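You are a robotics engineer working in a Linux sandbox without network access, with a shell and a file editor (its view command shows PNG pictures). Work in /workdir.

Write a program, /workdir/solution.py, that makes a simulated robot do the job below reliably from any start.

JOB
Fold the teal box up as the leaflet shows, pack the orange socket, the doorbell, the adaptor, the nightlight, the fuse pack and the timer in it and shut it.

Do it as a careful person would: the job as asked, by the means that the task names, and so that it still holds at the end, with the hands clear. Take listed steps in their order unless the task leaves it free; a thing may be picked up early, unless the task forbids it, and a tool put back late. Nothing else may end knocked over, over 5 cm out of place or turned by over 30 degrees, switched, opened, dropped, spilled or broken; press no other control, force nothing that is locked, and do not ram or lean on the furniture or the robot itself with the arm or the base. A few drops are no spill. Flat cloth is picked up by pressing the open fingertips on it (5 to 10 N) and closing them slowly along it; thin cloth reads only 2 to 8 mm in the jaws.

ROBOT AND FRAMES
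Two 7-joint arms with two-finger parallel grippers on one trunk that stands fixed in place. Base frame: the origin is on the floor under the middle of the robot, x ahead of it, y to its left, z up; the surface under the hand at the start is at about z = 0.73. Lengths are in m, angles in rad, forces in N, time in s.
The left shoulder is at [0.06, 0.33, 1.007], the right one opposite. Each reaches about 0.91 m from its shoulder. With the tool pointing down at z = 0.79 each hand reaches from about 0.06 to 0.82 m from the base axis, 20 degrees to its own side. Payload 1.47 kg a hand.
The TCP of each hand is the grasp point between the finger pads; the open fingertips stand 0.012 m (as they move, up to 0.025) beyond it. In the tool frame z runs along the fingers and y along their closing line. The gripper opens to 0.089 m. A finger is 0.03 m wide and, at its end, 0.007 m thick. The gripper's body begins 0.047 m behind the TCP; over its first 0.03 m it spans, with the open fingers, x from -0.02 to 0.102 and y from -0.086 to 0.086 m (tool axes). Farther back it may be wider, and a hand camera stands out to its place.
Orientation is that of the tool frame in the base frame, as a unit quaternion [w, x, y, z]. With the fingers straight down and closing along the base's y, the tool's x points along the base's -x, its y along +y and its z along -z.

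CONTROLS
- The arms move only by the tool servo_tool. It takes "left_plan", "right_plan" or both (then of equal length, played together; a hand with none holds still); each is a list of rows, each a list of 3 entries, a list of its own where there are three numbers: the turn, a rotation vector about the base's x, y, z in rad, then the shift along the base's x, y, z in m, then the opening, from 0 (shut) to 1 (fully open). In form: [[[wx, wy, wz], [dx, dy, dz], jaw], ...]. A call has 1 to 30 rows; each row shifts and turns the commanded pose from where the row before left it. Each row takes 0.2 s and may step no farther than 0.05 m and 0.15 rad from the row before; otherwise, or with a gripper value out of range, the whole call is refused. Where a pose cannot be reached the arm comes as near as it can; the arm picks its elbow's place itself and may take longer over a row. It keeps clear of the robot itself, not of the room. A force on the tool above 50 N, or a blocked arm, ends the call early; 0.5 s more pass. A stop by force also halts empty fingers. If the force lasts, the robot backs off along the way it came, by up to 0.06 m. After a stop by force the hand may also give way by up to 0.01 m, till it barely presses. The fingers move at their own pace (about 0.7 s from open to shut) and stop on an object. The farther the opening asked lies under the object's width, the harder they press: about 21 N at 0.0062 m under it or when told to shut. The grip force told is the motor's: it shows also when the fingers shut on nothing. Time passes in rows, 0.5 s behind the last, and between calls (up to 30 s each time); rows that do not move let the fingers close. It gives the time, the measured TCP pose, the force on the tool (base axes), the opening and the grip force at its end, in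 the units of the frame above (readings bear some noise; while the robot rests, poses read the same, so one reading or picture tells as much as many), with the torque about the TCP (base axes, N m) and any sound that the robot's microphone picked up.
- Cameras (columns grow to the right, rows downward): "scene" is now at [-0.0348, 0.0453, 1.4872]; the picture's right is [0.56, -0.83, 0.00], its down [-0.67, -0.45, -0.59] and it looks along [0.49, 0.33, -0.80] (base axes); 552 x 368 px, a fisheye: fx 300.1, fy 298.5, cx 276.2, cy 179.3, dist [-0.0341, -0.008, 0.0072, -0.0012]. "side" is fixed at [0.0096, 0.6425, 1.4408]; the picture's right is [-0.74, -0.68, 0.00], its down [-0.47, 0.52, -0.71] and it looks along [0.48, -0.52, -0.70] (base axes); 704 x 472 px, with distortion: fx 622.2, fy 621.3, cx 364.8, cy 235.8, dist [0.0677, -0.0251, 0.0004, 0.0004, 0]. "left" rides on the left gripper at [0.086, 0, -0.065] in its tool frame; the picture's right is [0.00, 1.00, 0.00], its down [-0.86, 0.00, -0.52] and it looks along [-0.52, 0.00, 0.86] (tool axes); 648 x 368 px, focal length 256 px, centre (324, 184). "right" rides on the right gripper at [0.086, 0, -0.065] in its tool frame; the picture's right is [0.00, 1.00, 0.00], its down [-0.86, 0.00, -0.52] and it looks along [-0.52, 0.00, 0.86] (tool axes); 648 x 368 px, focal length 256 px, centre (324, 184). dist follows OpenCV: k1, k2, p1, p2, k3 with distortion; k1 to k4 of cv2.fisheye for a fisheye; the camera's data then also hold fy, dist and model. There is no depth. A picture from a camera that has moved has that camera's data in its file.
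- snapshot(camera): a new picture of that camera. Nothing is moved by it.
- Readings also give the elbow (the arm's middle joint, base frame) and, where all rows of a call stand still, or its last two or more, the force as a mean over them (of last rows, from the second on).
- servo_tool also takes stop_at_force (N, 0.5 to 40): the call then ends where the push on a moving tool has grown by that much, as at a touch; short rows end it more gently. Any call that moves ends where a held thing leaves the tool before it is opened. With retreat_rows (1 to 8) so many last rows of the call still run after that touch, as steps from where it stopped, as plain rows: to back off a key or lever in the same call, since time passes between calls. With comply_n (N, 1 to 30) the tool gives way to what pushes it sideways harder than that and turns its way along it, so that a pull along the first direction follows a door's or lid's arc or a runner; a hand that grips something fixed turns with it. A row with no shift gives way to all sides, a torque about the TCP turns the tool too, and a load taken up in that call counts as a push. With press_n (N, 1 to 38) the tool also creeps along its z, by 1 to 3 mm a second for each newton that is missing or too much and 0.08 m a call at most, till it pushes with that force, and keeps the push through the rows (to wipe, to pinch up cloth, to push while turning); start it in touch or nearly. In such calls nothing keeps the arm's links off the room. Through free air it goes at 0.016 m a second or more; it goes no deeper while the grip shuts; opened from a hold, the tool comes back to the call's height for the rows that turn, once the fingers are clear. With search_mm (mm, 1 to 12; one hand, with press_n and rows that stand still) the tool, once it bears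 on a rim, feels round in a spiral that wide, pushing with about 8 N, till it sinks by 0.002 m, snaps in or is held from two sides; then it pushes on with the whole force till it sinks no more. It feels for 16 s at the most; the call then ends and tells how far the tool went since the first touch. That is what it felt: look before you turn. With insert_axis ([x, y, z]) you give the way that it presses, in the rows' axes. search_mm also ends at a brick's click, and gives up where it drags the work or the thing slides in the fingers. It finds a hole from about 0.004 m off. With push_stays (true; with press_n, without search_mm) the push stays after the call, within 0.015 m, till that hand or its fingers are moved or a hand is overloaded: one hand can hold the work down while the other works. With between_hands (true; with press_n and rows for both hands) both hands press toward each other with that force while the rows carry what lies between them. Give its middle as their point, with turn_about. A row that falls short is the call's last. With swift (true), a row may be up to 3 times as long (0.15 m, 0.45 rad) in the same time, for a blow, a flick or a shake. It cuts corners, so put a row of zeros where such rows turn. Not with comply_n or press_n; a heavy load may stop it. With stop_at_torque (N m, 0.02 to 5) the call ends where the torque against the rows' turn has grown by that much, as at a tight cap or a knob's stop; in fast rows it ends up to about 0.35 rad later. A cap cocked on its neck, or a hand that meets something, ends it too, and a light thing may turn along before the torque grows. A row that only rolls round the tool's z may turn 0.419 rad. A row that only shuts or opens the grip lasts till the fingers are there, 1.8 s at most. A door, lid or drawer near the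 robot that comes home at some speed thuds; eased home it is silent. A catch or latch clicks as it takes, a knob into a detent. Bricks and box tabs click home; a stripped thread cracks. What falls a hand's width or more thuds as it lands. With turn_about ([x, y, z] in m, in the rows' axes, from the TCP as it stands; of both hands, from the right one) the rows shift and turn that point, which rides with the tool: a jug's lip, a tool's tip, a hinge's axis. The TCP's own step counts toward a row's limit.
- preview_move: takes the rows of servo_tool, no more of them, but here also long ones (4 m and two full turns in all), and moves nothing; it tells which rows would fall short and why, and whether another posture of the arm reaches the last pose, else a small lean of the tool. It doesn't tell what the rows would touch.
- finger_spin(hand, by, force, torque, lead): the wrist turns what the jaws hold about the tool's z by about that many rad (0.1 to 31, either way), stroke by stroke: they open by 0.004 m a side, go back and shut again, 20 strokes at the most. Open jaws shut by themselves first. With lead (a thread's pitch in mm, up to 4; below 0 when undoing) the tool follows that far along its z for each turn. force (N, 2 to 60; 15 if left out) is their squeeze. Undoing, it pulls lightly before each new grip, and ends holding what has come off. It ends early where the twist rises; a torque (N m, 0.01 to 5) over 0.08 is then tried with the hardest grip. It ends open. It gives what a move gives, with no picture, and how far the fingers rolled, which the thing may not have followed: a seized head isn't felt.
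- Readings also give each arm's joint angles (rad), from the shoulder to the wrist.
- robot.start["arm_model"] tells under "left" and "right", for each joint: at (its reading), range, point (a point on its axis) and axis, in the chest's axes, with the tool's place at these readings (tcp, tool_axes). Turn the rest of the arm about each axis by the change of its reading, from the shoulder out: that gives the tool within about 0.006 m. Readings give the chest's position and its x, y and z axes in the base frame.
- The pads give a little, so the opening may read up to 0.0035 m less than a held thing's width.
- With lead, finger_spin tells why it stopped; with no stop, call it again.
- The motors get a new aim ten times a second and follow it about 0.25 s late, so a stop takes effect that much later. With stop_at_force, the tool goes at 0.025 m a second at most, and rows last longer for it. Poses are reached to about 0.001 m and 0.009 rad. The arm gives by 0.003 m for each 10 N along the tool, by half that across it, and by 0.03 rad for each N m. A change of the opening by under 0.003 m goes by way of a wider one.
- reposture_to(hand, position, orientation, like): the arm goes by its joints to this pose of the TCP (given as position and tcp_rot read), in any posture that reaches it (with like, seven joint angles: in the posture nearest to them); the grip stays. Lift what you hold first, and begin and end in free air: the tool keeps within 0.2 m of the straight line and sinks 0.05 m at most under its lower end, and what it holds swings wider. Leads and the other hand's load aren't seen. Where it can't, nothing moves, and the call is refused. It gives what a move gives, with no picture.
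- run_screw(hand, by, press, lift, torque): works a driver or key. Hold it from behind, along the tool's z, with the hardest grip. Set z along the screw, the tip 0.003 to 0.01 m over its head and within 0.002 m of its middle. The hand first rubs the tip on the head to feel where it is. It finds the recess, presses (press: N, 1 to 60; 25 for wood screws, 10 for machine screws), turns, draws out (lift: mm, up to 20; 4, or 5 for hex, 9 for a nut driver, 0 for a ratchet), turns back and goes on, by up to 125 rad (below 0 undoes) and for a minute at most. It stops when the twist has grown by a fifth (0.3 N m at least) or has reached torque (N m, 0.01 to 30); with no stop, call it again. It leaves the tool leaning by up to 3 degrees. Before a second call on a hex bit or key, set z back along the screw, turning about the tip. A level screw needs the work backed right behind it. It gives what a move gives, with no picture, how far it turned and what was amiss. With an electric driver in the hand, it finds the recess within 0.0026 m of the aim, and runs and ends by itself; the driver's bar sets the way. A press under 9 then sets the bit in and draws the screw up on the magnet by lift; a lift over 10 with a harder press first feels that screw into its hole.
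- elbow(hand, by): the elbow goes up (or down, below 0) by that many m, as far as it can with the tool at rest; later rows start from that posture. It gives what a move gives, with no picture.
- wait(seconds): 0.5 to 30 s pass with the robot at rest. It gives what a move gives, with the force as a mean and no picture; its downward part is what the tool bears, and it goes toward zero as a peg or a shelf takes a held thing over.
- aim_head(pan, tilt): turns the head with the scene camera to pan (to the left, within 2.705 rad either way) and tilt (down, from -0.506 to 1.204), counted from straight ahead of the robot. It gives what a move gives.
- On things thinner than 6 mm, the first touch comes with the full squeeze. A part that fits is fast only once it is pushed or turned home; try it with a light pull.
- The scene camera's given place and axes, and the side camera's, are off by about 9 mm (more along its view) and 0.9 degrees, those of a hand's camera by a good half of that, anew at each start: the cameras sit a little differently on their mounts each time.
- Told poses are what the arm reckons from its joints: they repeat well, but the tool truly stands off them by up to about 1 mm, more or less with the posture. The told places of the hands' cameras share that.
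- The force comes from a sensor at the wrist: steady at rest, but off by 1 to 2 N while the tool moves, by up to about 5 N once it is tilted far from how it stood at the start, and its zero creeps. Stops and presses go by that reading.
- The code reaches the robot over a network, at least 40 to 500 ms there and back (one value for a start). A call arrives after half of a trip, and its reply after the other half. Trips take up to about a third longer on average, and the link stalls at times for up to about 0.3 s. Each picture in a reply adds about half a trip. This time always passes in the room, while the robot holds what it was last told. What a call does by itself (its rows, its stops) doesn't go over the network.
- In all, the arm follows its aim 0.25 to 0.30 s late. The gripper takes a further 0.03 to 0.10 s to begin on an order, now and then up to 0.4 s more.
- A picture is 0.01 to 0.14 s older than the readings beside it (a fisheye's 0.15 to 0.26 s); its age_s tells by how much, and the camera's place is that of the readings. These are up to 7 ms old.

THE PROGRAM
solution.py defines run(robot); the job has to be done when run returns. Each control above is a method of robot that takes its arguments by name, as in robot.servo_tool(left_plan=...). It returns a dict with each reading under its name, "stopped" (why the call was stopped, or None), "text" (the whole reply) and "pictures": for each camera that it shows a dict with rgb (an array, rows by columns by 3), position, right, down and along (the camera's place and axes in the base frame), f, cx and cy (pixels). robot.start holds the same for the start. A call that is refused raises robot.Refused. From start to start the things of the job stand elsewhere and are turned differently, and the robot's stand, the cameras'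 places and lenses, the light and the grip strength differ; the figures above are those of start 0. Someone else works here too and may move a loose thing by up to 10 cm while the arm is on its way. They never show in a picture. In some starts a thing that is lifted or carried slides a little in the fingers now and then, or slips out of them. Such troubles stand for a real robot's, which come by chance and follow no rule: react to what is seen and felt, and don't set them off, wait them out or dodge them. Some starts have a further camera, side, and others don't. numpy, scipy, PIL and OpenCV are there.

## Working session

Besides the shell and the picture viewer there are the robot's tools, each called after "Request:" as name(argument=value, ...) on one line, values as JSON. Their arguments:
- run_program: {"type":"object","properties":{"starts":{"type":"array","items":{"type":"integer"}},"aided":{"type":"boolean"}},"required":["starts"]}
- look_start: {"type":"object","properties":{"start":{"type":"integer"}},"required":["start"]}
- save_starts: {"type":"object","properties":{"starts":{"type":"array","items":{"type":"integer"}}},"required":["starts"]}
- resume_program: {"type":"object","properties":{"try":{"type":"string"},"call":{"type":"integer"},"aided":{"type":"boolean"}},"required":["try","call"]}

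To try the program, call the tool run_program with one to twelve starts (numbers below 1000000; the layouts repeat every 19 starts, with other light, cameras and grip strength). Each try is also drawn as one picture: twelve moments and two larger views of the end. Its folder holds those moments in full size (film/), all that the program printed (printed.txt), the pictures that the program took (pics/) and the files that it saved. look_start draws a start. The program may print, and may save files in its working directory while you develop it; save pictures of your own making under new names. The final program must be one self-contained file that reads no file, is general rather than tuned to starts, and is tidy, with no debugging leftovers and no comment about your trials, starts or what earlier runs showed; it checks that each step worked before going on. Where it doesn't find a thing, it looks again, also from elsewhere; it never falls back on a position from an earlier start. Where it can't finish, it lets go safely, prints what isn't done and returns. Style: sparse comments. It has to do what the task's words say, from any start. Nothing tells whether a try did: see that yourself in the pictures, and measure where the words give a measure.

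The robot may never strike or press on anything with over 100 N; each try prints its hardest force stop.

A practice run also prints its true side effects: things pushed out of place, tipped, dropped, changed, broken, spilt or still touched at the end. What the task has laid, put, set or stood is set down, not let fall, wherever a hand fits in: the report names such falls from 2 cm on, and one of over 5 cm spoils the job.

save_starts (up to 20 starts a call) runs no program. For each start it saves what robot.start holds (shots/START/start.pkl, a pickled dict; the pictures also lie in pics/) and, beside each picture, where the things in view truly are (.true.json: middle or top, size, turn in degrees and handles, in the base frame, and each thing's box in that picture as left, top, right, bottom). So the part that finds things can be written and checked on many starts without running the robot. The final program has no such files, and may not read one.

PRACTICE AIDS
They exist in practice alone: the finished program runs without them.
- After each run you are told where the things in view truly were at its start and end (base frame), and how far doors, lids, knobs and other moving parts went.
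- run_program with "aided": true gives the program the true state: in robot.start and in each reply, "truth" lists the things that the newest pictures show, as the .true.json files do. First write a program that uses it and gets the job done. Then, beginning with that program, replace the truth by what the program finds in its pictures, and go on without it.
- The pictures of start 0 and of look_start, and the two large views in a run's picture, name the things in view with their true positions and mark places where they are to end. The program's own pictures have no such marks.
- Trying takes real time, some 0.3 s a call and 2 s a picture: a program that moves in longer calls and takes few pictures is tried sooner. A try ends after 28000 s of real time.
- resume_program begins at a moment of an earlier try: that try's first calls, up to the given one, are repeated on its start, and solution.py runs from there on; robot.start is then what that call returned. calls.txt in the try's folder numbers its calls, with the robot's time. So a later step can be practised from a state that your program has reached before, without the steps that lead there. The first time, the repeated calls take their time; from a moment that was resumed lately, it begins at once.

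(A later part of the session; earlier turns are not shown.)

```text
truly, at the start (base frame, m): teal box middle [0.503, -0.128, 0.731], turned 173.0 degrees; orange socket middle [0.591, 0.26, 0.74], turned -87.0 degrees; teal box inside top [0.503, -0.129, 0.733], turned 173.0 degrees; doorbell middle [0.399, 0.191, 0.74], turned -49.0 degrees; adaptor middle [0.675, 0.129, 0.74], turned -55.0 degrees; nightlight middle [0.5, 0.157, 0.74], turned 149.0 degrees; fuse pack middle [0.524, 0.28, 0.74], turned 18.0 degrees; timer middle [0.578, 0.112, 0.74], turned -17.0 degrees; teal box right side middle [0.388, -0.114, 0.731], turned to 0.0 degrees (shut 90.0, open 0.0); teal box right back ear middle [0.377, -0.212, 0.731], turned to 0.0 degrees (shut 90.0, open 0.0); teal box back wall middle [0.492, -0.226, 0.731], turned to -0.0 degrees (shut 90.0, open 0.0); teal box right front ear middle [0.399, -0.015, 0.731], turned to -0.0 degrees (shut 90.0, open 0.0); teal box front wall middle [0.514, -0.03, 0.731], turned to -0.0 degrees (shut 90.0, open 0.0); teal box wall top middle [0.518, -0.002, 0.731], turned to -0.0 degrees (shut 90.0, open 0.0); teal box left side middle [0.618, -0.141, 0.731], turned to 0.0 degrees (shut 90.0, open 0.0); teal box inner wall middle [0.521, 0.025, 0.731], turned to -0.0 degrees (shut 90.0, open 0.0)
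truly, at the end (base frame, m): teal box middle [0.375, -0.001, 0.731], turned -90.0 degrees; orange socket middle [0.426, -0.038, 0.743], turned 89.0 degrees; teal box inside top [0.377, -0.001, 0.733], turned -90.0 degrees; doorbell middle [0.332, -0.006, 0.742], turned 88.0 degrees; adaptor middle [0.363, 0.053, 0.76], turned -180.0 degrees; nightlight middle [0.427, 0.045, 0.743], turned 180.0 degrees; fuse pack middle [0.379, -0.005, 0.743], turned 89.0 degrees; timer middle [0.37, 0.005, 0.763], turned -1.0 degrees; teal box left lid wing middle [0.379, 0.086, 0.769], turned to 87.8 degrees (shut 90.0, open 0.0); teal box right lid wing middle [0.378, -0.089, 0.769], turned to 87.5 degrees (shut 90.0, open 0.0); teal box left side middle [0.376, 0.09, 0.756], turned to 89.8 degrees (shut 90.0, open 0.0); teal box right side middle [0.375, -0.093, 0.756], turned to 88.9 degrees (shut 90.0, open 0.0); teal box right back ear middle [0.446, -0.066, 0.756], turned to 89.3 degrees (shut 90.0, open 0.0); teal box left back ear middle [0.447, 0.063, 0.756], turned to 89.4 degrees (shut 90.0, open 0.0); teal box left front ear middle [0.305, 0.061, 0.756], turned to 89.6 degrees (shut 90.0, open 0.0); teal box right front ear middle [0.304, -0.064, 0.757], turned to 89.6 degrees (shut 90.0, open 0.0)
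truly, parts that move: teal box right side turns from 90 (shut) to 0 (open) degrees: 0 at the start, 0 to 136.4 on the way, 88.9 at the end; teal box right back ear turns from 90 (shut) to 0 (open) degrees: 0 at the start, -2.7 to 162.6 on the way, 89.3 at the end; teal box back wall turns from 90 (shut) to 0 (open) degrees: -0 at the start, -0.5 to 90.5 on the way, 87 at the end; teal box right front ear turns from 90 (shut) to 0 (open) degrees: -0 at the start, -2.6 to 145.5 on the way, 89.6 at the end; teal box front wall turns from 90 (shut) to 0 (open) degrees: -0 at the start, -0 to 90.6 on the way, 89.4 at the end; teal box wall top turns from 90 (shut) to 0 (open) degrees: -0 at the start, -0.1 to 97.5 on the way, 85 at the end; teal box left side turns from 90 (shut) to 0 (open) degrees: 0 at the start, 0 to 135.2 on the way, 89.8 at the end; teal box inner wall turns from 90 (shut) to 0 (open) degrees: -0 at the start, -0 to 109.5 on the way, 94.1 at the end
Trouble while trying to pack the things: the adaptor was not found
Trouble while trying to pack the things: the adaptor was not found
Trouble while trying to tuck the flap in: the flap does not go in

start 125: the program ran to its end; ended at 1122 s after 505 calls; force stops 0; side effects: none; picture: runs/064_start125/film.png
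truly, at the start (base frame, m): teal box middle [0.6, -0.181, 0.731], turned -177.0 degrees; orange socket middle [0.415, 0.0, 0.74], turned 177.0 degrees; teal box inside top [0.6, -0.183, 0.733], turned -177.0 degrees; doorbell middle [0.386, 0.141, 0.74], turned -140.0 degrees; adaptor middle [0.507, 0.117, 0.74], turned -179.0 degrees; nightlight middle [0.564, 0.226, 0.74], turned 164.0 degrees; fuse pack middle [0.462, 0.248, 0.74], turned -18.0 degrees; timer middle [0.645, 0.088, 0.74], turned 168.0 degrees; teal box right side middle [0.484, -0.186, 0.731], turned to 0.0 degrees (shut 90.0, open 0.0); teal box right back ear middle [0.489, -0.285, 0.731], turned to 0.0 degrees (shut 90.0, open 0.0); teal box right front ear middle [0.48, -0.087, 0.731], turned to -0.0 degrees (shut 90.0, open 0.0); teal box back wall middle [0.605, -0.28, 0.731], turned to -0.0 degrees (shut 90.0, open 0.0); teal box right lid wing middle [0.504, -0.381, 0.731], turned to 0.0 degrees (shut 90.0, open 0.0); teal box front wall middle [0.596, -0.082, 0.731], turned to -0.0 degrees (shut 90.0, open 0.0); teal box wall top middle [0.594, -0.055, 0.731], turned to -0.0 degrees (shut 90.0, open 0.0); teal box lid middle [0.609, -0.373, 0.731], turned to 0.0 degrees (shut 90.0, open 0.0)
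truly, at the end (base frame, m): teal box middle [0.375, 0.001, 0.731], turned -91.0 degrees; orange socket middle [0.425, -0.035, 0.743], turned -91.0 degrees; teal box inside top [0.377, 0.001, 0.733], turned -91.0 degrees; doorbell middle [0.33, -0.003, 0.743], turned -90.0 degrees; adaptor middle [0.369, -0.053, 0.743], turned 180.0 degrees; nightlight middle [0.427, 0.048, 0.743], turned 179.0 degrees; fuse pack middle [0.374, -0.003, 0.743], turned -90.0 degrees; timer middle [0.366, 0.053, 0.743], turned 0.0 degrees; teal box left lid wing middle [0.38, 0.089, 0.762], turned to 87.8 degrees (shut 90.0, open 0.0); teal box right lid wing middle [0.378, -0.087, 0.762], turned to 87.7 degrees (shut 90.0, open 0.0); teal box left side middle [0.376, 0.093, 0.756], turned to 89.7 degrees (shut 90.0, open 0.0); teal box right side middle [0.374, -0.091, 0.756], turned to 89.3 degrees (shut 90.0, open 0.0); teal box left back ear middle [0.447, 0.064, 0.756], turned to 89.4 degrees (shut 90.0, open 0.0); teal box right back ear middle [0.445, -0.064, 0.756], turned to 89.4 degrees (shut 90.0, open 0.0); teal box left front ear middle [0.305, 0.064, 0.756], turned to 89.6 degrees (shut 90.0, open 0.0); teal box right front ear middle [0.304, -0.061, 0.756], turned to 89.6 degrees (shut 90.0, open 0.0)
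truly, parts that move: teal box right side turns from 90 (shut) to 0 (open) degrees: 0 at the start, 0 to 136.6 on the way, 89.3 at the end; teal box right back ear turns from 90 (shut) to 0 (open) degrees: 0 at the start, -3 to 161.3 on the way, 89.4 at the end; teal box right front ear turns from 90 (shut) to 0 (open) degrees: -0 at the start, -2.9 to 146.3 on the way, 89.6 at the end; teal box back wall turns from 90 (shut) to 0 (open) degrees: -0 at the start, -0.7 to 90.5 on the way, 87.4 at the end; teal box right lid wing turns from 90 (shut) to 0 (open) degrees: 0 at the start, -0.6 to 107.9 on the way, 87.7 at the end; teal box front wall turns from 90 (shut) to 0 (open) degrees: -0 at the start, -0 to 91.1 on the way, 89.4 at the end; teal box wall top turns from 90 (shut) to 0 (open) degrees: -0 at the start, -0 to 97.9 on the way, 84.1 at the end; teal box lid turns from 90 (shut) to 0 (open) degrees: 0 at the start, -0.7 to 92.7 on the way, 92.7 at the end

start 126: the program ran to its end; ended at 970 s after 428 calls; force stops 0; side effects: none; picture: runs/064_start126/film.png
truly, at the start (base frame, m): teal box middle [0.525, -0.052, 0.731], turned -143.0 degrees; orange socket middle [0.406, 0.305, 0.74], turned 152.0 degrees; teal box inside top [0.526, -0.054, 0.733], turned -143.0 degrees; doorbell middle [0.426, 0.188, 0.74], turned 75.0 degrees; adaptor middle [0.531, 0.188, 0.74], turned -94.0 degrees; nightlight middle [0.677, 0.277, 0.74], turned 83.0 degrees; fuse pack middle [0.506, 0.318, 0.74], turned -30.0 degrees; timer middle [0.634, 0.158, 0.74], turned -35.0 degrees; teal box right side middle [0.432, -0.123, 0.731], turned to 0.0 degrees (shut 90.0, open 0.0); teal box right front ear middle [0.372, -0.043,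 0.731], turned to -0.0 degrees (shut 90.0, open 0.0); teal box front wall middle [0.465, 0.026, 0.731], turned to -0.0 degrees (shut 90.0, open 0.0); teal box wall top middle [0.448, 0.048, 0.731], turned to -0.0 degrees (shut 90.0, open 0.0); teal box right back ear middle [0.492, -0.201, 0.731], turned to 0.0 degrees (shut 90.0, open 0.0); teal box inner wall middle [0.431, 0.07, 0.731], turned to -0.0 degrees (shut 90.0, open 0.0); teal box back wall middle [0.585, -0.131, 0.731], turned to -0.0 degrees (shut 90.0, open 0.0); teal box left side middle [0.617, 0.019, 0.731], turned to 0.0 degrees (shut 90.0, open 0.0)
truly, at the end (base frame, m): teal box middle [0.377, -0.001, 0.731], turned -90.0 degrees; orange socket middle [0.426, -0.037, 0.743], turned -90.0 degrees; teal box inside top [0.378, -0.001, 0.733], turned -90.0 degrees; doorbell middle [0.332, -0.006, 0.743], turned -90.0 degrees; adaptor middle [0.37, -0.057, 0.743], turned 180.0 degrees; nightlight middle [0.427, 0.047, 0.743], turned 180.0 degrees; fuse pack middle [0.373, -0.005, 0.743], turned 89.0 degrees; timer middle [0.365, 0.045, 0.743], turned 0.0 degrees; teal box left lid wing middle [0.381, 0.087, 0.762], turned to 87.8 degrees (shut 90.0, open 0.0); teal box right lid wing middle [0.38, -0.088, 0.762], turned to 87.7 degrees (shut 90.0, open 0.0); teal box left side middle [0.377, 0.091, 0.756], turned to 89.4 degrees (shut 90.0, open 0.0); teal box right side middle [0.376, -0.092, 0.756], turned to 89.3 degrees (shut 90.0, open 0.0); teal box left back ear middle [0.448, 0.063, 0.756], turned to 89.4 degrees (shut 90.0, open 0.0); teal box left front ear middle [0.306, 0.063, 0.756], turned to 89.6 degrees (shut 90.0, open 0.0); teal box right back ear middle [0.447, -0.065, 0.756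], turned to 89.4 degrees (shut 90.0, open 0.0); teal box right front ear middle [0.305, -0.063, 0.756], turned to 89.6 degrees (shut 90.0, open 0.0)
truly, parts that move: teal box right side turns from 90 (shut) to 0 (open) degrees: 0 at the start, 0 to 137.3 on the way, 89.3 at the end; teal box right front ear turns from 90 (shut) to 0 (open) degrees: -0 at the start, -3.8 to 148.6 on the way, 89.6 at the end; teal box front wall turns from 90 (shut) to 0 (open) degrees: -0 at the start, -0 to 90.6 on the way, 89.4 at the end; teal box wall top turns from 90 (shut) to 0 (open) degrees: -0 at the start, -0.1 to 97.5 on the way, 85.6 at the end; teal box right back ear turns from 90 (shut) to 0 (open) degrees: 0 at the start, -4 to 156.7 on the way, 89.4 at the end; teal box inner wall turns from 90 (shut) to 0 (open) degrees: -0 at the start, -0 to 108.7 on the way, 93.5 at the end; teal box back wall turns from 90 (shut) to 0 (open) degrees: -0 at the start, -0.4 to 90.3 on the way, 87.4 at the end; teal box left side turns from 90 (shut) to 0 (open) degrees: 0 at the start, 0 to 135.6 on the way, 89.4 at the end

start 127: the program ran to its end; ended at 1293 s after 568 calls; force stops 0; side effects: pk bell was dropped, not set down; doorbell was let fall 7 cm into its place; picture: runs/064_start127/film.png
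truly, at the start (base frame, m): teal box middle [0.41, -0.159, 0.732], turned -157.0 degrees; orange socket middle [0.334, 0.068, 0.74], turned -52.0 degrees; teal box inside top [0.411, -0.16, 0.733], turned -157.0 degrees; doorbell middle [0.49, 0.074, 0.74], turned -61.0 degrees; adaptor middle [0.481, 0.16, 0.74], turned -17.0 degrees; nightlight middle [0.54, 0.254, 0.74], turned -79.0 degrees; fuse pack middle [0.382, 0.199, 0.74], turned 5.0 degrees; timer middle [0.576, 0.052, 0.74], turned 31.0 degrees; teal box left side middle [0.517, -0.114, 0.732], turned to -0.0 degrees (shut 90.0, open 0.0); teal box back wall middle [0.448, -0.25, 0.732], turned to -0.1 degrees (shut 90.0, open 0.0); teal box front wall middle [0.372, -0.068, 0.732], turned to -0.0 degrees (shut 90.0, open 0.0); teal box left back ear middle [0.555, -0.205, 0.732], turned to -0.0 degrees (shut 90.0, open 0.0); teal box wall top middle [0.361, -0.042, 0.732], turned to 0.0 degrees (shut 90.0, open 0.0); teal box right side middle [0.303, -0.203, 0.732], turned to -0.0 degrees (shut 90.0, open 0.0); teal box left front ear middle [0.479, -0.022, 0.732], turned to -0.0 degrees (shut 90.0, open 0.0); teal box inner wall middle [0.351, -0.017, 0.732], turned to 0.0 degrees (shut 90.0, open 0.0)
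truly, at the end (base frame, m): teal box middle [0.334, -0.002, 0.731], turned -91.0 degrees; orange socket middle [0.384, -0.037, 0.743], turned -92.0 degrees; teal box inside top [0.336, -0.002, 0.733], turned -91.0 degrees; doorbell middle [0.296, 0.045, 0.743], turned -89.0 degrees; adaptor middle [0.303, -0.048, 0.743], turned 89.0 degrees; nightlight middle [0.386, 0.047, 0.743], turned -1.0 degrees; fuse pack middle [0.335, -0.012, 0.743], turned 89.0 degrees; timer middle [0.325, 0.004, 0.763], turned 179.0 degrees; teal box left lid wing middle [0.34, 0.086, 0.762], turned to 87.7 degrees (shut 90.0, open 0.0); teal box right lid wing middle [0.336, -0.09, 0.762], turned to 87.7 degrees (shut 90.0, open 0.0); teal box left side middle [0.336, 0.09, 0.756], turned to 89.2 degrees (shut 90.0, open 0.0); teal box right side middle [0.332, -0.094, 0.756], turned to 89.2 degrees (shut 90.0, open 0.0); teal box left back ear middle [0.406, 0.061, 0.756], turned to 89.4 degrees (shut 90.0, open 0.0); teal box right back ear middle [0.404, -0.068, 0.756], turned to 89.5 degrees (shut 90.0, open 0.0); teal box left front ear middle [0.264, 0.062, 0.756], turned to 89.6 degrees (shut 90.0, open 0.0); teal box right front ear middle [0.262, -0.063, 0.756], turned to 89.6 degrees (shut 90.0, open 0.0)
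truly, parts that move: teal box left side turns from 90 (shut) to 0 (open) degrees: -0 at the start, -0 to 135.6 on the way, 89.2 at the end; teal box back wall turns from 90 (shut) to 0 (open) degrees: -0.1 at the start, -0.7 to 90.5 on the way, 87.4 at the end; teal box front wall turns from 90 (shut) to 0 (open) degrees: -0 at the start, -0 to 91.1 on the way, 89.4 at the end; teal box left back ear turns from 90 (shut) to 0 (open) degrees: -0 at the start, -1.7 to 158.6 on the way, 89.4 at the end; teal box wall top turns from 90 (shut) to 0 (open) degrees: 0 at the start, 0 to 96.7 on the way, 85.5 at the end; teal box right side turns from 90 (shut) to 0 (open) degrees: -0 at the start, -0 to 138.2 on the way, 89.2 at the end; teal box left front ear turns from 90 (shut) to 0 (open) degrees: -0 at the start, -1.6 to 145.8 on the way, 89.6 at the end; teal box inner wall turns from 90 (shut) to 0 (open) degrees: 0 at the start, 0 to 109.2 on the way, 93.6 at the end

start 128: the program ran to its end; ended at 704 s after 326 calls; force stops 0; side effects: none; picture: runs/064_start128/film.png
truly, at the start (base frame, m): teal box middle [0.446, -0.164, 0.731], turned 167.0 degrees; orange socket middle [0.497, 0.214, 0.74], turned -79.0 degrees; teal box inside top [0.445, -0.166, 0.733], turned 167.0 degrees; doorbell middle [0.391, 0.175, 0.74], turned -14.0 degrees; adaptor middle [0.555, 0.126, 0.74], turned -80.0 degrees; nightlight middle [0.326, 0.082, 0.74], turned 151.0 degrees; fuse pack middle [0.462, 0.103, 0.74], turned 34.0 degrees; timer middle [0.647, 0.193, 0.74], turned -143.0 degrees; teal box front wall middle [0.468, -0.068, 0.731], turned to -0.0 degrees (shut 90.0, open 0.0); teal box wall top middle [0.474, -0.041, 0.731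], turned to -0.0 degrees (shut 90.0, open 0.0); teal box right side middle [0.333, -0.137, 0.731], turned to 0.0 degrees (shut 90.0, open 0.0); teal box back wall middle [0.423, -0.26, 0.731], turned to -0.0 degrees (shut 90.0, open 0.0); teal box left side middle [0.559, -0.19, 0.731], turned to 0.0 degrees (shut 90.0, open 0.0); teal box right front ear middle [0.355, -0.04, 0.731], turned to -0.0 degrees (shut 90.0, open 0.0); teal box inner wall middle [0.481, -0.014, 0.731], turned to -0.0 degrees (shut 90.0, open 0.0); teal box left front ear middle [0.581, -0.093, 0.731], turned to -0.0 degrees (shut 90.0, open 0.0)
truly, at the end (base frame, m): teal box middle [0.414, 0.022, 0.732], turned -179.0 degrees; orange socket middle [0.496, 0.275, 0.74], turned 0.0 degrees; teal box inside top [0.414, 0.021, 0.733], turned -179.0 degrees; doorbell middle [0.385, 0.271, 0.74], turned -90.0 degrees; adaptor middle [0.578, 0.335, 0.74], turned -91.0 degrees; nightlight middle [0.311, 0.277, 0.74], turned 0.0 degrees; fuse pack middle [0.451, 0.35, 0.74], turned 90.0 degrees; timer middle [0.653, 0.275, 0.74], turned -90.0 degrees; teal box inner wall middle [0.412, 0.132, 0.78], turned to 41.9 degrees (shut 90.0, open 0.0); teal box wall top middle [0.412, 0.142, 0.755], turned to 49.4 degrees (shut 90.0, open 0.0); teal box left front ear middle [0.481, 0.102, 0.76], turned to 75.5 degrees (shut 90.0, open 0.0); teal box right front ear middle [0.345, 0.1, 0.76], turned to 74.0 degrees (shut 90.0, open 0.0); teal box front wall middle [0.413, 0.119, 0.742], turned to 24.6 degrees (shut 90.0, open 0.0); teal box left back ear middle [0.484, -0.045, 0.76], turned to 95.3 degrees (shut 90.0, open 0.0); teal box right back ear middle [0.347, -0.046, 0.76], turned to 97.6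 degrees (shut 90.0, open 0.0); teal box back wall middle [0.416, -0.076, 0.732], turned to -0.2 degrees (shut 90.0, open 0.0)
truly, parts that move: teal box front wall turns from 90 (shut) to 0 (open) degrees: -0 at the start, -0 to 90.7 on the way, 24.6 at the end; teal box wall top turns from 90 (shut) to 0 (open) degrees: -0 at the start, -0 to 97.2 on the way, 49.4 at the end; teal box right side turns from 90 (shut) to 0 (open) degrees: 0 at the start, 0 to 136.6 on the way, 80.9 at the end; teal box back wall turns from 90 (shut) to 0 (open) degrees: -0 at the start, -0.4 to 0.7 on the way, -0.2 at the end; teal box left side turns from 90 (shut) to 0 (open) degrees: 0 at the start, 0 to 134.7 on the way, 80.5 at the end; teal box right front ear turns from 90 (shut) to 0 (open) degrees: -0 at the start, -2.9 to 140.7 on the way, 74 at the end; teal box inner wall turns from 90 (shut) to 0 (open) degrees: -0 at the start, -0 to 80.2 on the way, 41.9 at the end; teal box left front ear turns from 90 (shut) to 0 (open) degrees: -0 at the start, -0.5 to 143.4 on the way, 75.5 at the end
Trouble while trying to fold and lock the front wall: the inner wall does not close against the front wall
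Trouble while trying to fold and lock the front wall: the inner wall does not close against the front wall
Trouble while trying to fold and lock the front wall: the inner wall does not close against the front wall
Trouble while trying to fold and lock the front wall: the inner wall does not close against the front wall

start 129: the program ran to its end; ended at 1215 s after 587 calls; force stops 0; side effects: none; picture: runs/064_start129/film.png
truly, at the start (base frame, m): teal box middle [0.343, -0.042, 0.731], turned 170.0 degrees; orange socket middle [0.301, 0.166, 0.743], turned 61.0 degrees; teal box inside top [0.343, -0.043, 0.733], turned 170.0 degrees; doorbell middle [0.36, 0.364, 0.74], turned -77.0 degrees; adaptor middle [0.226, 0.138, 0.74], turned -162.0 degrees; nightlight middle [0.5, 0.165, 0.74], turned -63.0 degrees; fuse pack middle [0.417, 0.244, 0.74], turned -154.0 degrees; timer middle [0.624, 0.219, 0.74], turned 176.0 degrees; teal box left front ear middle [0.474, 0.038, 0.732], turned to -0.0 degrees (shut 90.0, open 0.0); teal box left side middle [0.457, -0.061, 0.732], turned to -0.0 degrees (shut 90.0, open 0.0); teal box front wall middle [0.359, 0.056, 0.732], turned to 0.0 degrees (shut 90.0, open 0.0); teal box wall top middle [0.364, 0.083, 0.732], turned to -0.0 degrees (shut 90.0, open 0.0); box leaflet middle [0.706, -0.06, 0.863], turned -81.0 degrees; teal box inner wall middle [0.368, 0.11, 0.731], turned to -0.0 degrees (shut 90.0, open 0.0); teal box left back ear middle [0.441, -0.158, 0.731], turned to 0.0 degrees (shut 90.0, open 0.0); teal box back wall middle [0.326, -0.139, 0.731], turned to -0.0 degrees (shut 90.0, open 0.0)
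truly, at the end (base frame, m): teal box middle [0.339, -0.002, 0.731], turned -92.0 degrees; orange socket middle [0.388, -0.039, 0.743], turned 88.0 degrees; teal box inside top [0.341, -0.002, 0.733], turned -92.0 degrees; adaptor middle [0.331, -0.057, 0.743], turned 179.0 degrees; nightlight middle [0.392, 0.05, 0.743], turned 178.0 degrees; fuse pack middle [0.339, -0.006, 0.743], turned 88.0 degrees; timer middle [0.331, 0.048, 0.743], turned -1.0 degrees; teal box left lid wing middle [0.346, 0.086, 0.762], turned to 87.7 degrees (shut 90.0, open 0.0); teal box right lid wing middle [0.34, -0.09, 0.762], turned to 87.7 degrees (shut 90.0, open 0.0); teal box left side middle [0.342, 0.09, 0.756], turned to 89.2 degrees (shut 90.0, open 0.0); teal box right side middle [0.336, -0.094, 0.756], turned to 89.2 degrees (shut 90.0, open 0.0); teal box left back ear middle [0.412, 0.06, 0.756], turned to 89.4 degrees (shut 90.0, open 0.0); teal box left front ear middle [0.27, 0.063, 0.756], turned to 89.6 degrees (shut 90.0, open 0.0); teal box right back ear middle [0.408, -0.068, 0.756], turned to 89.5 degrees (shut 90.0, open 0.0); teal box right front ear middle [0.266, -0.062, 0.756], turned to 89.6 degrees (shut 90.0, open 0.0); teal box lid middle [0.346, -0.002, 0.781], turned to 92.2 degrees (shut 90.0, open 0.0)
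truly, parts that move: teal box left front ear turns from 90 (shut) to 0 (open) degrees: -0 at the start, -1.1 to 147.3 on the way, 89.6 at the end; teal box left side turns from 90 (shut) to 0 (open) degrees: -0 at the start, -0 to 135.1 on the way, 89.2 at the end; teal box front wall turns from 90 (shut) to 0 (open) degrees: 0 at the start, 0 to 91.1 on the way, 89.4 at the end; teal box wall top turns from 90 (shut) to 0 (open) degrees: -0 at the start, -0 to 97.8 on the way, 85.4 at the end; teal box inner wall turns from 90 (shut) to 0 (open) degrees: -0 at the start, -0 to 108.8 on the way, 93.7 at the end; teal box left back ear turns from 90 (shut) to 0 (open) degrees: 0 at the start, -1.1 to 158.9 on the way, 89.4 at the end; teal box back wall turns from 90 (shut) to 0 (open) degrees: -0 at the start, -0.5 to 90.5 on the way, 87.4 at the end; teal box left lid wing turns from 90 (shut) to 0 (open) degrees: 0 at the start, 0 to 107.2 on the way, 87.7 at the end
```

```bash
cd /workdir; W=190 dev/lg 064_start118 'FORCED|fallen|PRINT' | sed -n 1,45p
```

```text
## runs/064_start118
   spot orange socket False fallen v334 0s up 
   spot orange socket True fallen v336 0s up MOVED 69 [578.5 279.9] 21 err [-0.5  0. ] 0 z11/10
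   spot orange socket True fallen v339 0s up [577.7 280.2] 21 err [-1.1  0.6] 0 z11/10
   spot orange socket True fallen v342 0s up [577.6 280.3] 21 err [-1.1  0.8] 0 z11/10
   spot orange socket True fallen v359 0s up [469.5 -32.3] 90 tray[-35.7 -48.7   3. ] err [-0.3  2.5] 0 z13/13
   FORCED DROP 393
   spot fuse pack False fallen v396 0s up 
   spot fuse pack False fallen v398 0s up 
   spot fuse pack False fallen v400 0s up 
   toppled fuse pack True fallen v396,398,400 1s share 0.41 box[107.9  15.7  14.5] up[ 0.1 10.   0.9] size[50.5 23.  32.7] err[-0.2 -1.3 -2.5]
   spot fuse pack False fallen v414 0s BLOT 54x23 
   spot fuse pack False fallen v416 0s BLOT 54x23 
   toppled fuse pack True fallen v414,416 1s share 0.84 box[ 324.9 -122.9   14.2] up[0.1 9.9 1.1] size[50.3 23.7 32.5] err[-1.9  0.5 -2.8]
   FORCED DROP 427
   spot fuse pack False fallen v431 0s up 
   spot fuse pack True fallen v433 0s up MOVED 34 [551.6 350.2] -0 err [ 0.5 -1.2] 4 z10/17
   spot fuse pack False fallen v435 0s up 
   spot fuse pack False fallen v438 0s up 
   spot fuse pack True fallen v440 0s up [551.9 348.1] 0 err [-0.   0.9] 4 z10/17
   spot fuse pack False fallen v442 0s up 
   spot fuse pack False fallen v445 0s up 
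   spot fuse pack True fallen v447 0s up [551.9 348.1] 0 err [0.  0.9] 4 z10/17
   spot fuse pack False fallen v449 0s up 
   spot fuse pack False fallen v452 0s up 
   spot fuse pack True fallen v454 0s up [551.7 348.1] 0 err [0.2 0.9] 4 z10/17
   spot fuse pack False fallen v456 0s up 
   spot fuse pack False fallen v459 0s up 
   spot fuse pack True fallen v461 0s up [551.6 348.2] 0 err [0.4 0.8] 4 z10/17
   spot fuse pack False fallen v463 0s up 
   spot fuse pack False fallen v466 0s up 
   spot fuse pack True fallen v468 0s up [552. 348.] 0 err [-0.1  1. ] 4 z10/17
   spot fuse pack False fallen v470 0s up 
   spot fuse pack False fallen v473 0s up 
   spot fuse pack True fallen v475 0s up [551.8 348. ] 0 err [0.1 1. ] 4 z10/17
   spot fuse pack False fallen v477 0s up 
   spot fuse pack False fallen v480 0s up 
   spot fuse pack True fallen v482 0s up [552. 348.] 0 err [-0.1  1. ] 4 z10/17
   spot fuse pack False fallen v484 0s up 
   spot fuse pack False fallen v487 0s up 
   spot fuse pack True fallen v489 0s up [551.9 348.1] 0 err [0.  0.9] 4 z10/17
   spot fuse pack False fallen v491 0s up 
   spot fuse pack False fallen v494 0s up 
   spot fuse pack True fallen v496 0s up [551.9 348. ] 0 err [0. 1.] 4 z10/17
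   spot fuse pack False fallen v498 0s up 
```

```bash
cd /workdir && sed -n '/== 9 /,$p' runs/064_start128/log.txt | sed 's/ J\[[^]]*\]//g' | cut -c1-210 | head -42; echo; sed -n '/== 9 /,/== 10/p' runs/063_start109/log.txt | sed 's/ J\[[^]]*\]//g' | cut -c1-210 | sed -n 5,18p
```

```text
== 9 fold and lock the front wall call 198 t 441
[201 453] roll_front:1518 |l [  0.4 207.6  84. ] e[0.4 0.9 1. ] F[ 0.3 -0.  -0.1] g0.0 |r [ 93.7 -42.2 143.1] e[ 0.7 -1.3  1. ] F[-0.1 -0.2  0.3] g40.0
[202 456] roll_front:1520 |l [ -0.1 207.5  23.5] e[-0.1  0.8 -0.5] F[0.8 0.3 0.8] g0.0 |r [ 91.7 -30.5  47.3] e[0.2 0.4 0.2] F[-0.1  0.   0.2] g40.0
[203 458] roll_front:1521 |r [ 92.  -30.5  48.2] e[0.5 0.7 0.5] F[-0.1  0.1  0.3] g2.9
[204 459] roll_front:1524 |r [ 88.3 -30.5  82.6] e[-0.2  0.6 -0.1] F[-0.6 -0.2 -0.2] g2.9
[205 461] roll_front:1525 |l [ -0.6 186.8  23.5] e[-0.6  0.6 -1.2] F[-0.1  2.4 -0.3] g0.0
[206 464] roll_front:1526 |l [ -0.8 161.2  71. ] e[-0.8  0.1 -0.9] F[-0.4  2.7 -2. ] g0.0 |r [ 92.9 -31.5  50.5] e[ 1.4 -0.3  2.8] F[ 1.2 -2.6  4.4] g3.5
[207 468] roll_front:1531 |l [ -0.1  73.8 103.7] e[-0.1  0.5 -0.2] F[0.7 1.3 0.6] g0.0
[208 470] roll_front:1532 |l [ 0.8 38.6 81.2] e[0.8 0.9 1. ] F[0.3 3.4 4.9] g0.0
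[209 472] roll_front:1533 |l [ 0.4 64.3 81. ] e[ 0.4 -1.5  2. ] F[ 0.5 -0.9  4.4] g56.8
[210 474] roll_front:1534 |l [ 0.6 65.4 68.4] e[ 0.6 -1.6  1.8] F[ 1.4 -0.4  4.3] g56.8
[211 476] roll_front:1535 |l [ 0.6 57.  60.6] e[ 0.6 -4.   4.5] F[ 0.3 -3.3  7.5] g39.2
[212 478] roll_front:1536 |l [ 1.3 58.1 38.5] e[ 1.3 -6.9  7. ] F[ 0.6 -6.4 10.4] g34.7
[213 480] roll_front:1537 |l [ 1.3 59.4 40.8] e[ 1.3 -6.1  7.8] F[-1.2 -3.3 14.6] g31.7
[214 482] roll_front:1539 |l [ 1.4 62.7 42. ] e[ 1.4 -3.8  8. ] F[-1.8 -0.9 16. ] g21.1
[215 484] roll_front:1539 |l [ 1.6 62.8 42. ] e[ 1.6 -4.7  7. ] F[-0.8 -1.6 13.1] g20.8
[216 485] roll_front:1539 |l [ 1.7 63.2 42.4] e[ 1.7 -5.3  6.4] F[ 1.6 -3.8  8.5] g20.8
[217 487] roll_front:1539 |l [ 1.7 64.4 42.2] e[ 1.7 -5.1  5.3] F[ 1.7 -4.7  6.3] g20.0
   PRINT Trouble while trying to fold and lock the front wall: the inner wall does not close against the front wall
[218 489] let_go:1006 |r [ 90.5 -28.8  48. ] e[-1.   2.4  0.3] F[-0.  -0.2  0.2] g10.9
[219 491] let_go:1007 |r [ 91.1 -48.1  89.2] e[-0.4 -0.1 -0.2] F[-0.5 -0.1 -0.4] g10.9
[220 493] let_go:1008 |r [ 91.1 -48.3 180.3] e[-0.4 -0.3  0.3] F[0.2 0.1 0.3] g10.9
[221 495] let_go:1006 |l [ 1.5 66.3 42.8] e[ 1.5 -3.2  5.9] F[ 0.6 -1.5  2.2] g27.2
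[222 497] let_go:1007 |l [-0.9 69.4 81.1] e[-0.9 -0.1 -0.8] F[ 0.1 -0.4 -0.4] g27.5
[223 499] let_go:1008 |l [ -0.6  69.8 179.3] e[-0.6  0.3 -0.7] F[ 0.2  0.2 -0.1] g28.0
[225 505] front_locked:1570 |l [ -0.4 100.2 140.2] e[-0.4  0.2 -1.8] F[ 0.1 -0.3  0. ] g88.3 |r [  -0.  -129.8  141.7] e[-0.   0.2 -0.3] F[-0.3  0.1  0.5] g88.3
   fit 227 [426.1  25.4] 3.7 sup((321), 428) 2s  err [ 0.1 -0.6] -0.3 fw=37/50 wt=60/55 iw=50/46 rfe=75/80
   NOT DONE
[229 514] roll_front:1518 |l [  0.8 206.6  83.7] e[ 0.8 -0.2  0.7] F[ 0.7 -0.  -0.2] g0.0 |r [ 93.1 -41.9 142.4] e[ 0.1 -1.   0.3] F[ 0.2 -0.2  0.3] g39.7
[230 516] roll_front:1520 |l [ -0.5 206.6  24.1] e[-0.5 -0.1  0.1] F[ 0.5 -0.2  0.1] g0.0 |r [ 91.  -30.2  47. ] e[-0.5  0.7 -0.1] F[-0.4  0.1  0.4] g39.7
[231 518] roll_front:1521 |r [ 90.9 -30.3  47. ] e[-0.6  0.8 -0.7] F[-0.4  0.1  0.4] g2.9
[232 520] roll_front:1524 |r [ 87.7 -31.   82.6] e[-0.8  0.1 -0.1] F[-0.2  0.3 -0.2] g2.9
[233 521] roll_front:1525 |l [ -1.1 185.9  25.2] e[-1.1 -0.2  0.5] F[ 0.4 -0.1  0.2] g0.0
[234 524] roll_front:1526 |l [ -0.9 160.8  71.7] e[-0.9 -0.3 -0.2] F[ 0.6 -0.1  0.1] g0.0 |r [ 91.1 -31.   47.5] e[-0.4  0.1 -0.2] F[ 0.1 -0.1  0.3] g2.9
[235 528] roll_front:1531 |l [ -0.5  73.2 103.9] e[-0.5 -0.2 -0. ] F[ 0.5 -0.2  0.1] g0.0
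[236 530] roll_front:1532 |l [-1.  37.  79.9] e[-1.  -0.7 -0.3] F[ 0.3 -0.2  0.4] g0.0
[237 532] roll_front:1533 |l [-1.2 65.4 78.6] e[-1.2 -0.4 -0.4] F[ 0.3 -0.5 -0.1] g56.3
[238 534] roll_front:1534 |l [-0.8 66.9 66.1] e[-0.8 -0.1 -0.5] F[ 0.2 -0.8  0.5] g56.3
[239 536] roll_front:1535 |l [-1.1 60.2 56.2] e[-1.1 -0.8  0.1] F[ 0.3 -0.7  0.5] g38.1
[240 538] roll_front:1536 |l [-1.4 64.3 31.2] e[-1.4 -0.7 -0.3] F[ 0.2 -0.4  1. ] g32.0
[241 540] roll_front:1537 |l [-1.6 65.1 32.9] e[-1.6 -0.4 -0.1] F[ 0.1 -0.3  0.6] g0.0
[242 542] roll_front:1539 |l [-0.7 66.3 33.8] e[-0.7 -0.2 -0.2] F[ 0.4 -0.3  0.5] g0.0

[193 371] roll_front:1480 |r [ 87.8 -31.4  83.1] e[-0.7 -0.2  0.4] F[ 0.1  0.1 -0.6] g2.9
[194 372] roll_front:1481 |l [ -0.6 188.1  24.2] e[-0.6  1.9 -0.5] F[-0.7  4.8 -0.3] g0.0
[195 375] roll_front:1482 |l [  0.3 161.5  72.1] e[0.3 0.5 0.2] F[ 0.6  2.2 -0.2] g0.0 |r [ 90.9 -31.1  48.7] e[-0.6  0.1  1. ] F[-0.6 -2.1  0.5] g3.1
[196 378] roll_front:1487 |l [  0.2  73.9 103.7] e[ 0.2  0.6 -0.2] F[0.8 3.2 0.8] g0.0
[197 380] roll_front:1488 |l [ 0.1 37.6 82.5] e[ 0.1 -0.2  2.3] F[-0.2  2.7  4.3] g0.0
[198 382] roll_front:1489 |l [ 0.4 63.9 80.7] e[ 0.4 -2.   1.7] F[ 1.  -0.1  3.2] g55.9
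[199 383] roll_front:1490 |l [ 1.2 64.8 69.5] e[ 1.2 -2.2  2.9] F[ 0.8 -0.2  4.2] g55.9
[200 385] roll_front:1491 |l [ 1.4 58.3 59.7] e[ 1.4 -2.7  3.6] F[ 0.4 -0.8  6.2] g38.5
[201 386] roll_front:1492 |l [ 0.7 61.7 33.6] e[ 0.7 -3.3  2.1] F[-0.1 -1.8  3.2] g32.8
[202 388] roll_front:1493 |l [ 0.4 65.1 34. ] e[ 0.4 -0.4  1. ] F[ 0.1 -0.1  2.9] g20.8
[203 390] roll_front:1495 |l [-0.3 68.  33.9] e[-0.3  1.5 -0.1] F[-0.2  3.1  1.3] g9.1
[204 391] roll_front:1495 |l [-0.1 68.4 34.3] e[-0.1  0.9 -0.7] F[-0.2  2.7 -0.3] g9.1
[205 393] roll_front:1495 |l [ 0.1 68.7 35.5] e[ 0.1  0.2 -0.5] F[-1.   2.4 -1. ] g9.1
[206 394] roll_front:1495 |l [ 0.3 69.5 36. ] e[ 0.3 -0.  -0.9] F[-1.2  1.  -2.2] g9.1
```

```bash
cd /workdir && for s in 121 122 124; do W=175 dev/lg 064_start$s 'FORCED|fallen|PRINT|tray\[|NOT DONE' | awk '{k=$1$2$3; if(k==p && /False/) next; p=k; print}' | sed -n '1p;/FORCED/,$p' | cut -c1-150 | head -34; done
```

```text
## runs/064_start121
   FORCED DROP 273
   spot orange socket False fallen v276 0s up 
   spot orange socket True fallen v278 0s up MOVED 54 [379.9 140.3] 92 err [-1.3  0.9] -0 z10/10
   spot orange socket True fallen v281 0s up [379.  146.8] 91 err [-7.8  0.3] -1 z10/10
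   spot orange socket True fallen v286 0s up [379.4 140.8] 91 err [-1.8  0.5] -1 z10/10
   spot orange socket True fallen v288 0s up [379.3 146.5] 91 err [-7.5  0.5] -1 z10/10
   spot orange socket True fallen v293 0s up [379.3 145. ] 91 err [-6.   0.5] -1 z10/10
   spot orange socket True fallen v295 0s up [379.2 140.8] 91 err [-1.8  0.3] -1 z10/10
   spot orange socket True fallen v297 0s up [379.4 139.7] 91 err [-0.6  0.5] -1 z10/10
   FORCED DROP 303
   spot orange socket True fallen v306 0s up MOVED 40 [391.6  25.3] 91 tray[ 23.8 -12.2   3. ] err [-1.2  0.7] -1 z13/13
   spot doorbell True [334.5  -2.6] 90 tray[-2.7 44.8  3. ] err [-1.4  1.5] -0
   spot fuse pack True [382.8 -52.2] 90 tray[-52.4  -2.6   3. ] err [-0.8  0.8] -0
   FORCED DROP 357
   spot adaptor False fallen v360 1s up 
   toppled adaptor True fallen v360,362,364 1s share 0.40 box[47.6 42.5 21.4] up[0.2 9.6 2.9] size[36.6 29.1 39.5] err[-1.8 -6.3 -8.6]
   spot adaptor False fallen v378 1s BLOT 26x29 
   toppled adaptor False fallen v378,381,384 1s share 0.24 box[275.1  61.1  16.7] up[9.9 1.3 1. ] size[25.8 29.1 38. ] err[-0.4 12.1 -0.3]
   spot adaptor False fallen v386 1s BLOT 26x29 
   toppled adaptor True fallen v378,381,384,386,388,390 2s share 0.25 box[277.4  60.3  19. ] up[9.5 2.4 2.2] size[41.7 29.  42.2] err[ 0.4 14.4  2. ]
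   spot adaptor True fallen v405 0s up MOVED 13 [329.1 262.9] 1 err [16.9 -1.1] 180 z10/10
   spot adaptor True fallen v407 0s up [329.4 262.8] 1 err [16.6 -0.9] -180 z10/10
   spot adaptor True fallen v409 0s up [329.7 262.7] 1 err [16.3 -0.9] -180 z10/10
   spot adaptor True fallen v425 0s up [376.1 -63.5] 90 tray[-63.6   3.9  24. ] err [16.5  1.1] -180 z34/33
   spot timer True fallen v438 0s up MOVED 44 [406.  257.4] -159 err [-1.  -0.9] 0 z9/10
   spot timer True fallen v440 0s up [406.3 257.2] -158 err [-1.2 -0.6] 1 z9/10
   spot timer True fallen v442 0s up [406.2 256.7] -158 err [-1.  -0.2] 1 z9/10
   spot timer True fallen v455 0s up [385.1  55.6] -89 tray[55.1 -6.1 24. ] err [-1.5  1.3] -0 z33/34
   PRINT Trouble while trying to tuck the flap in: the flap does not go in
## runs/064_start122
   FORCED DROP 362
   spot fuse pack False fallen v365 1s up 
   spot fuse pack True fallen v367 0s up MOVED 32 [374.4  68.9] -1 tray[69.6  6.2  3. ] err [ 2.6 -1.7] -73 z13/20
   spot fuse pack True fallen v369 0s up [375.7  70.2] -1 tray[70.9  4.9  3. ] err [ 4.2 -2.5] -73 z13/20
   spot fuse pack True fallen v371 0s up [375.8  69.1] -7 tray[69.8  4.8  3. ] err [ 3.2 -3. ] -79 z13/20
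   spot fuse pack True fallen v378 0s up MOVED 20 [357.3  62.5] 11 tray[63.2 23.3  3. ] err [-0.5 -0.3] -81 z13/20
   spot fuse pack True fallen v380 0s up [356.   69.4] 10 tray[70.1 24.7  3. ] err [6.5 0.8] -82 z13/20
   spot fuse pack True fallen v385 0s up [356.5  62.7] -169 tray[63.4 24.1  3. ] err [-0.3  0.5] -81 z13/20
   spot fuse pack True fallen v387 0s up [356.2  69.6] 10 tray[70.3 24.4  3. ] err [6.6 0.6] -82 z13/20
   toppled fuse pack True fallen v397,399,401 1s share 0.37 box[64.1 51.6 20.8] up[0.2 9.8 1.8] size[50.6 25.6 38.9] err[-3.   1.4  0.8]
   spot fuse pack False fallen v413 0s BLOT 51x26 
   toppled fuse pack True fallen v413,415,417 1s share 0.50 box[69.7 49.7 23.9] up[0.7 9.9 1.5] size[52.5 25.  40.1] err[-1.1  0.1  3.9]
   spot adaptor True [372.5 -64.2] 90 tray[-63.8   3.1   3. ] err [-0.2 -1.3] -1
   FORCED DROP 450
   spot timer True fallen v453 0s down MOVED 110 [396.3 169.5] 148 err [19.6  2.3] 179 z9/10
   spot timer True fallen v457 0s down [393.9 168.5] 148 err [18.1  0.2] 179 z9/10
   spot timer True fallen v459 0s down [393.1 169. ] 148 err [17.2  0.3] 179 z9/10
   FORCED DROP 464
   spot timer True fallen v468 0s down MOVED 66 [369.7 146.9] 179 err [18.7  0.1] -180 z9/10
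   spot timer True fallen v471 0s down [369.6 146.5] 179 err [18.6 -0.3] -180 z9/10
   spot timer True fallen v473 0s down [369.1 146.5] 179 err [18.1 -0.4] -180 z9/10
   spot timer True fallen v486 0s down [380.4  38.6] -179 tray[39.5 -7.9  3. ] err [18.4 -0.6] -180 z12/13
   PRINT Trouble while trying to tuck the flap in: the flap does not go in
   NOT DONE
   PRINT Trouble while trying to tuck the flap in: the flap does not go in
   NOT DONE
   PRINT Trouble while trying to tuck the flap in: the flap does not go in
   NOT DONE
   PRINT Trouble while trying to tuck the flap in: the flap does not go in
## runs/064_start124
   FORCED DROP 357
   spot doorbell True fallen v360 0s up MOVED 78 [388.3 120.7] 17 err [2.4 0.1] 0 z9/9
   spot doorbell True fallen v363 0s up [386.6 120.9] 17 err [0.9 0.7] 0 z9/9
   spot doorbell True fallen v365 0s up [386.7 121.7] 18 err [1.2 1.4] 1 z9/9
   spot doorbell True fallen v377 0s up [386.5 275. ] 92 err [0.  0.5] 2 z9/9
   spot doorbell True fallen v379 0s up [386.4 275.5] 92 err [0.5 0.6] 2 z9/9
   spot doorbell True fallen v381 0s up [385.6 275.3] 93 err [0.3 1.4] 3 z9/9
   spot doorbell True fallen v394 0s up [336.9  -5.2] 89 tray[-4.1 42.9  3. ] err [-0.2  0.1] 1 z12/12
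   FORCED DROP 406
   spot fuse pack True fallen v409 0s up MOVED 43 [365.2 141.2] -4 err [0.2 0.3] 0 z10/10
   spot fuse pack True fallen v411 0s up [365.  141.2] -4 err [-0.   0.2] -0 z10/10
   spot fuse pack True fallen v413 0s up [365.4 141.2] 176 err [0.3 0.2] -0 z10/10
   spot fuse pack True fallen v427 0s up [389.9  -5.1] -0 tray[-3.7 -9.9  3. ] err [-6.9  0.1] -0 z13/13
   spot fuse pack True fallen v431 0s up [383.   -5.2] -1 tray[-3.9 -3.   3. ] err [-0.   0.2] -1 z13/13
   spot fuse pack True fallen v433 0s up [383.   -5.3] -1 tray[-4. -3.  3.] err [-0.   0.3] -1 z13/13
   spot fuse pack True fallen v446 0s up [384.8  -5.2] -1 tray[-3.8 -4.9  3. ] err [0.8 0.9] 0 z13/13
   FORCED DROP 459
   spot adaptor False fallen v462 1s up 
   toppled adaptor False fallen v462,464,466 1s share 0.10 box[52.1 12.7 15.1] up[10.   0.1  1. ] size[36 34 20] err[ -0.4  -1.2 -14.9]
   spot adaptor False fallen v468 1s up 
   spot adaptor True fallen v472 0s up MOVED 42 [367.5  60.4] 93 tray[61.7 12.9  3. ] err [17.4  0.2] 1 z13/30
   spot adaptor False fallen v474 1s up 
   toppled adaptor False fallen v477,479,481 1s share 0.15 box[55.3 12.2 14.6] up[10.   0.1  0.4] size[36 34 20] err[  0.1   2.  -15.4]
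   spot adaptor False fallen v483 1s up 
   toppled adaptor False fallen v477,479,481,483,485,487 2s share 0.13 box[54.3 12.  14.4] up[10.   0.1  0.1] size[36 34 20] err[  0.3   1.  -15.6]
   spot adaptor False fallen v490 1s up 
   PRINT Trouble while trying to pack the things: the adaptor was not found
   NOT DONE
   spot adaptor False fallen v525 1s up 
   toppled adaptor False fallen v528,530,532 1s share 0.13 box[54.7 11.6 14.5] up[10.   0.1  0.1] size[36 34 20] err[  0.4   1.1 -15.5]
   spot adaptor False fallen v534 1s up 
   spot adaptor True fallen v538 1s up [367.4  54.2] 95 tray[55.8 12.6  3. ] err [11.2  0.6] 3 z13/30
   spot adaptor False fallen v540 1s up 
```

```bash
cd /workdir && sed -n '/== 16 /,$p' runs/064_start120/log.txt | cut -c1-260 | head -16; ls runs/064_start128/film | head -14 | tr '\n' ' '
```

```text
== 16 tuck the flap in call 534 t 1204
[537 1218] tuck_flap:1778 |l [ 47.7 121.6 210.2] e[-0.2 -0.3  0.6] F[0.3 0.7 0.3] g0.0 J[ 65 -46  -5 171 -43  28 -87] |r [  0.2 -57.1 116.4] e[ 0.2 -0.1  0.1] F[-1.6 -1.4  3.1] g88.8 J[ 22  41  13  82  14  92 121]
[539 1223] tuck_flap:1781 |r [  0.8 -53.   65.4] e[ 0.8 -0.3  0.8] F[-1.3 -2.3  4.2] g81.3 J[ 23  42  12  89  13  82 120]
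[540 1230] tuck_flap:1782 |l [ 7.7 72.8 99.4] e[ 0.4  1.4 -1.2] F[1.  4.5 0.7] g0.0 J[121 -16 -78 155 -81  12 -62]
[541 1232] tuck_flap:1784 |l [ 7.8 76.  82.6] e[ 0.5  1.1 -0.6] F[-0.9  4.2  0.1] g0.0 J[128   3 -87 155 -78  -6 -59] |r [  0.1 -52.2  63.1] e[ 0.1 -2.1  1.3] F[-0.6 -4.   4.9] g79.1 J[ 25  37  12  96  12  73 120]
[543 1236] tuck_flap:1786 |l [  8.  106.  139.9] e[ 0.7 -0.3  0.2] F[0.1 0.6 0.1] g0.0 J[ 147   35 -108  145 -110  -37  -12]
[544 1238] tuck_flap:1787 |l [  2.3  59.1 151.7] e[0. 0. 0.] F[-0.1  0.1  0.1] g0.0 J[ 108   47  -83  112 -126  -66    5] || left hand out of reach, approached as far as the arm can: row 4 (row 4: the arm would meet the other arm; short by 0.012 m and 0.087 ra
   PRINT Trouble while trying to tuck the flap in: the left hand cannot reach its place
[545 1240] let_go:1006 |r [ -0.7 -51.   62.6] e[-0.7 -0.9  0.8] F[-1.6 -1.3  2.7] g86.7 J[ 25  37  12  97  12  73 120]
[546 1242] let_go:1007 |r [ -0.8 -73.6 101.4] e[-0.8 -0.3  1. ] F[-1.7 -1.5  2.6] g86.7 J[ 24  36  11  90  11  80 120]
[547 1244] let_go:1008 |r [ -0.1 -73.5 180.9] e[-0.1 -0.2  0.9] F[-1.3 -1.1  2.9] g86.7 J[ 24  31  11  85  12  91 123]
[548 1246] let_go:1006 |l [  2.2  59.  152.2] e[-0.1 -0.1  0.5] F[-0.2 -0.1  0.5] g8.1 J[ 108   47  -83  112 -126  -66    5]
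[549 1248] let_go:1007 |l [  5.2  62.1 197.1] e[-0.1  0.2  0.6] F[-0.4 -0.   0. ] g8.1 J[ 111   45  -88  109 -130  -71    8]
[550 1249] let_go:1008 |l [  5.3  62.1 196.9] e[0.  0.2 0.4] F[-0.3 -0.1  0.2] g8.1 J[ 111   45  -88  109 -130  -71    8]
[556 1263] look_across:1706 |l [170.5   0.6 193.6] e[-0.   0.1  0. ] F[-0.2 -0.2  0.3] g88.8 J[  88   73 -108  124 -113  -95  175] |r [-170.5   -0.5  192.6] e[-0.5 -0.5  0.6] F[-0.4 -1.3  1.7] g86.7 J[ 16 -17   9 140   6  61 111] || left hand out of reach, app
   fit 558 [370.6  -2.3] 89.4 sup((392), 419) 3s  err [-0.3  0.4] -0.6 l=79/79
00_0s.png 01_26s.png 02_68s.png 03_94s.png 04_122s.png 05_153s.png 06_222s.png 07_279s.png 08_366s.png 09_468s.png 10_643s.png 11_704s.png 
```

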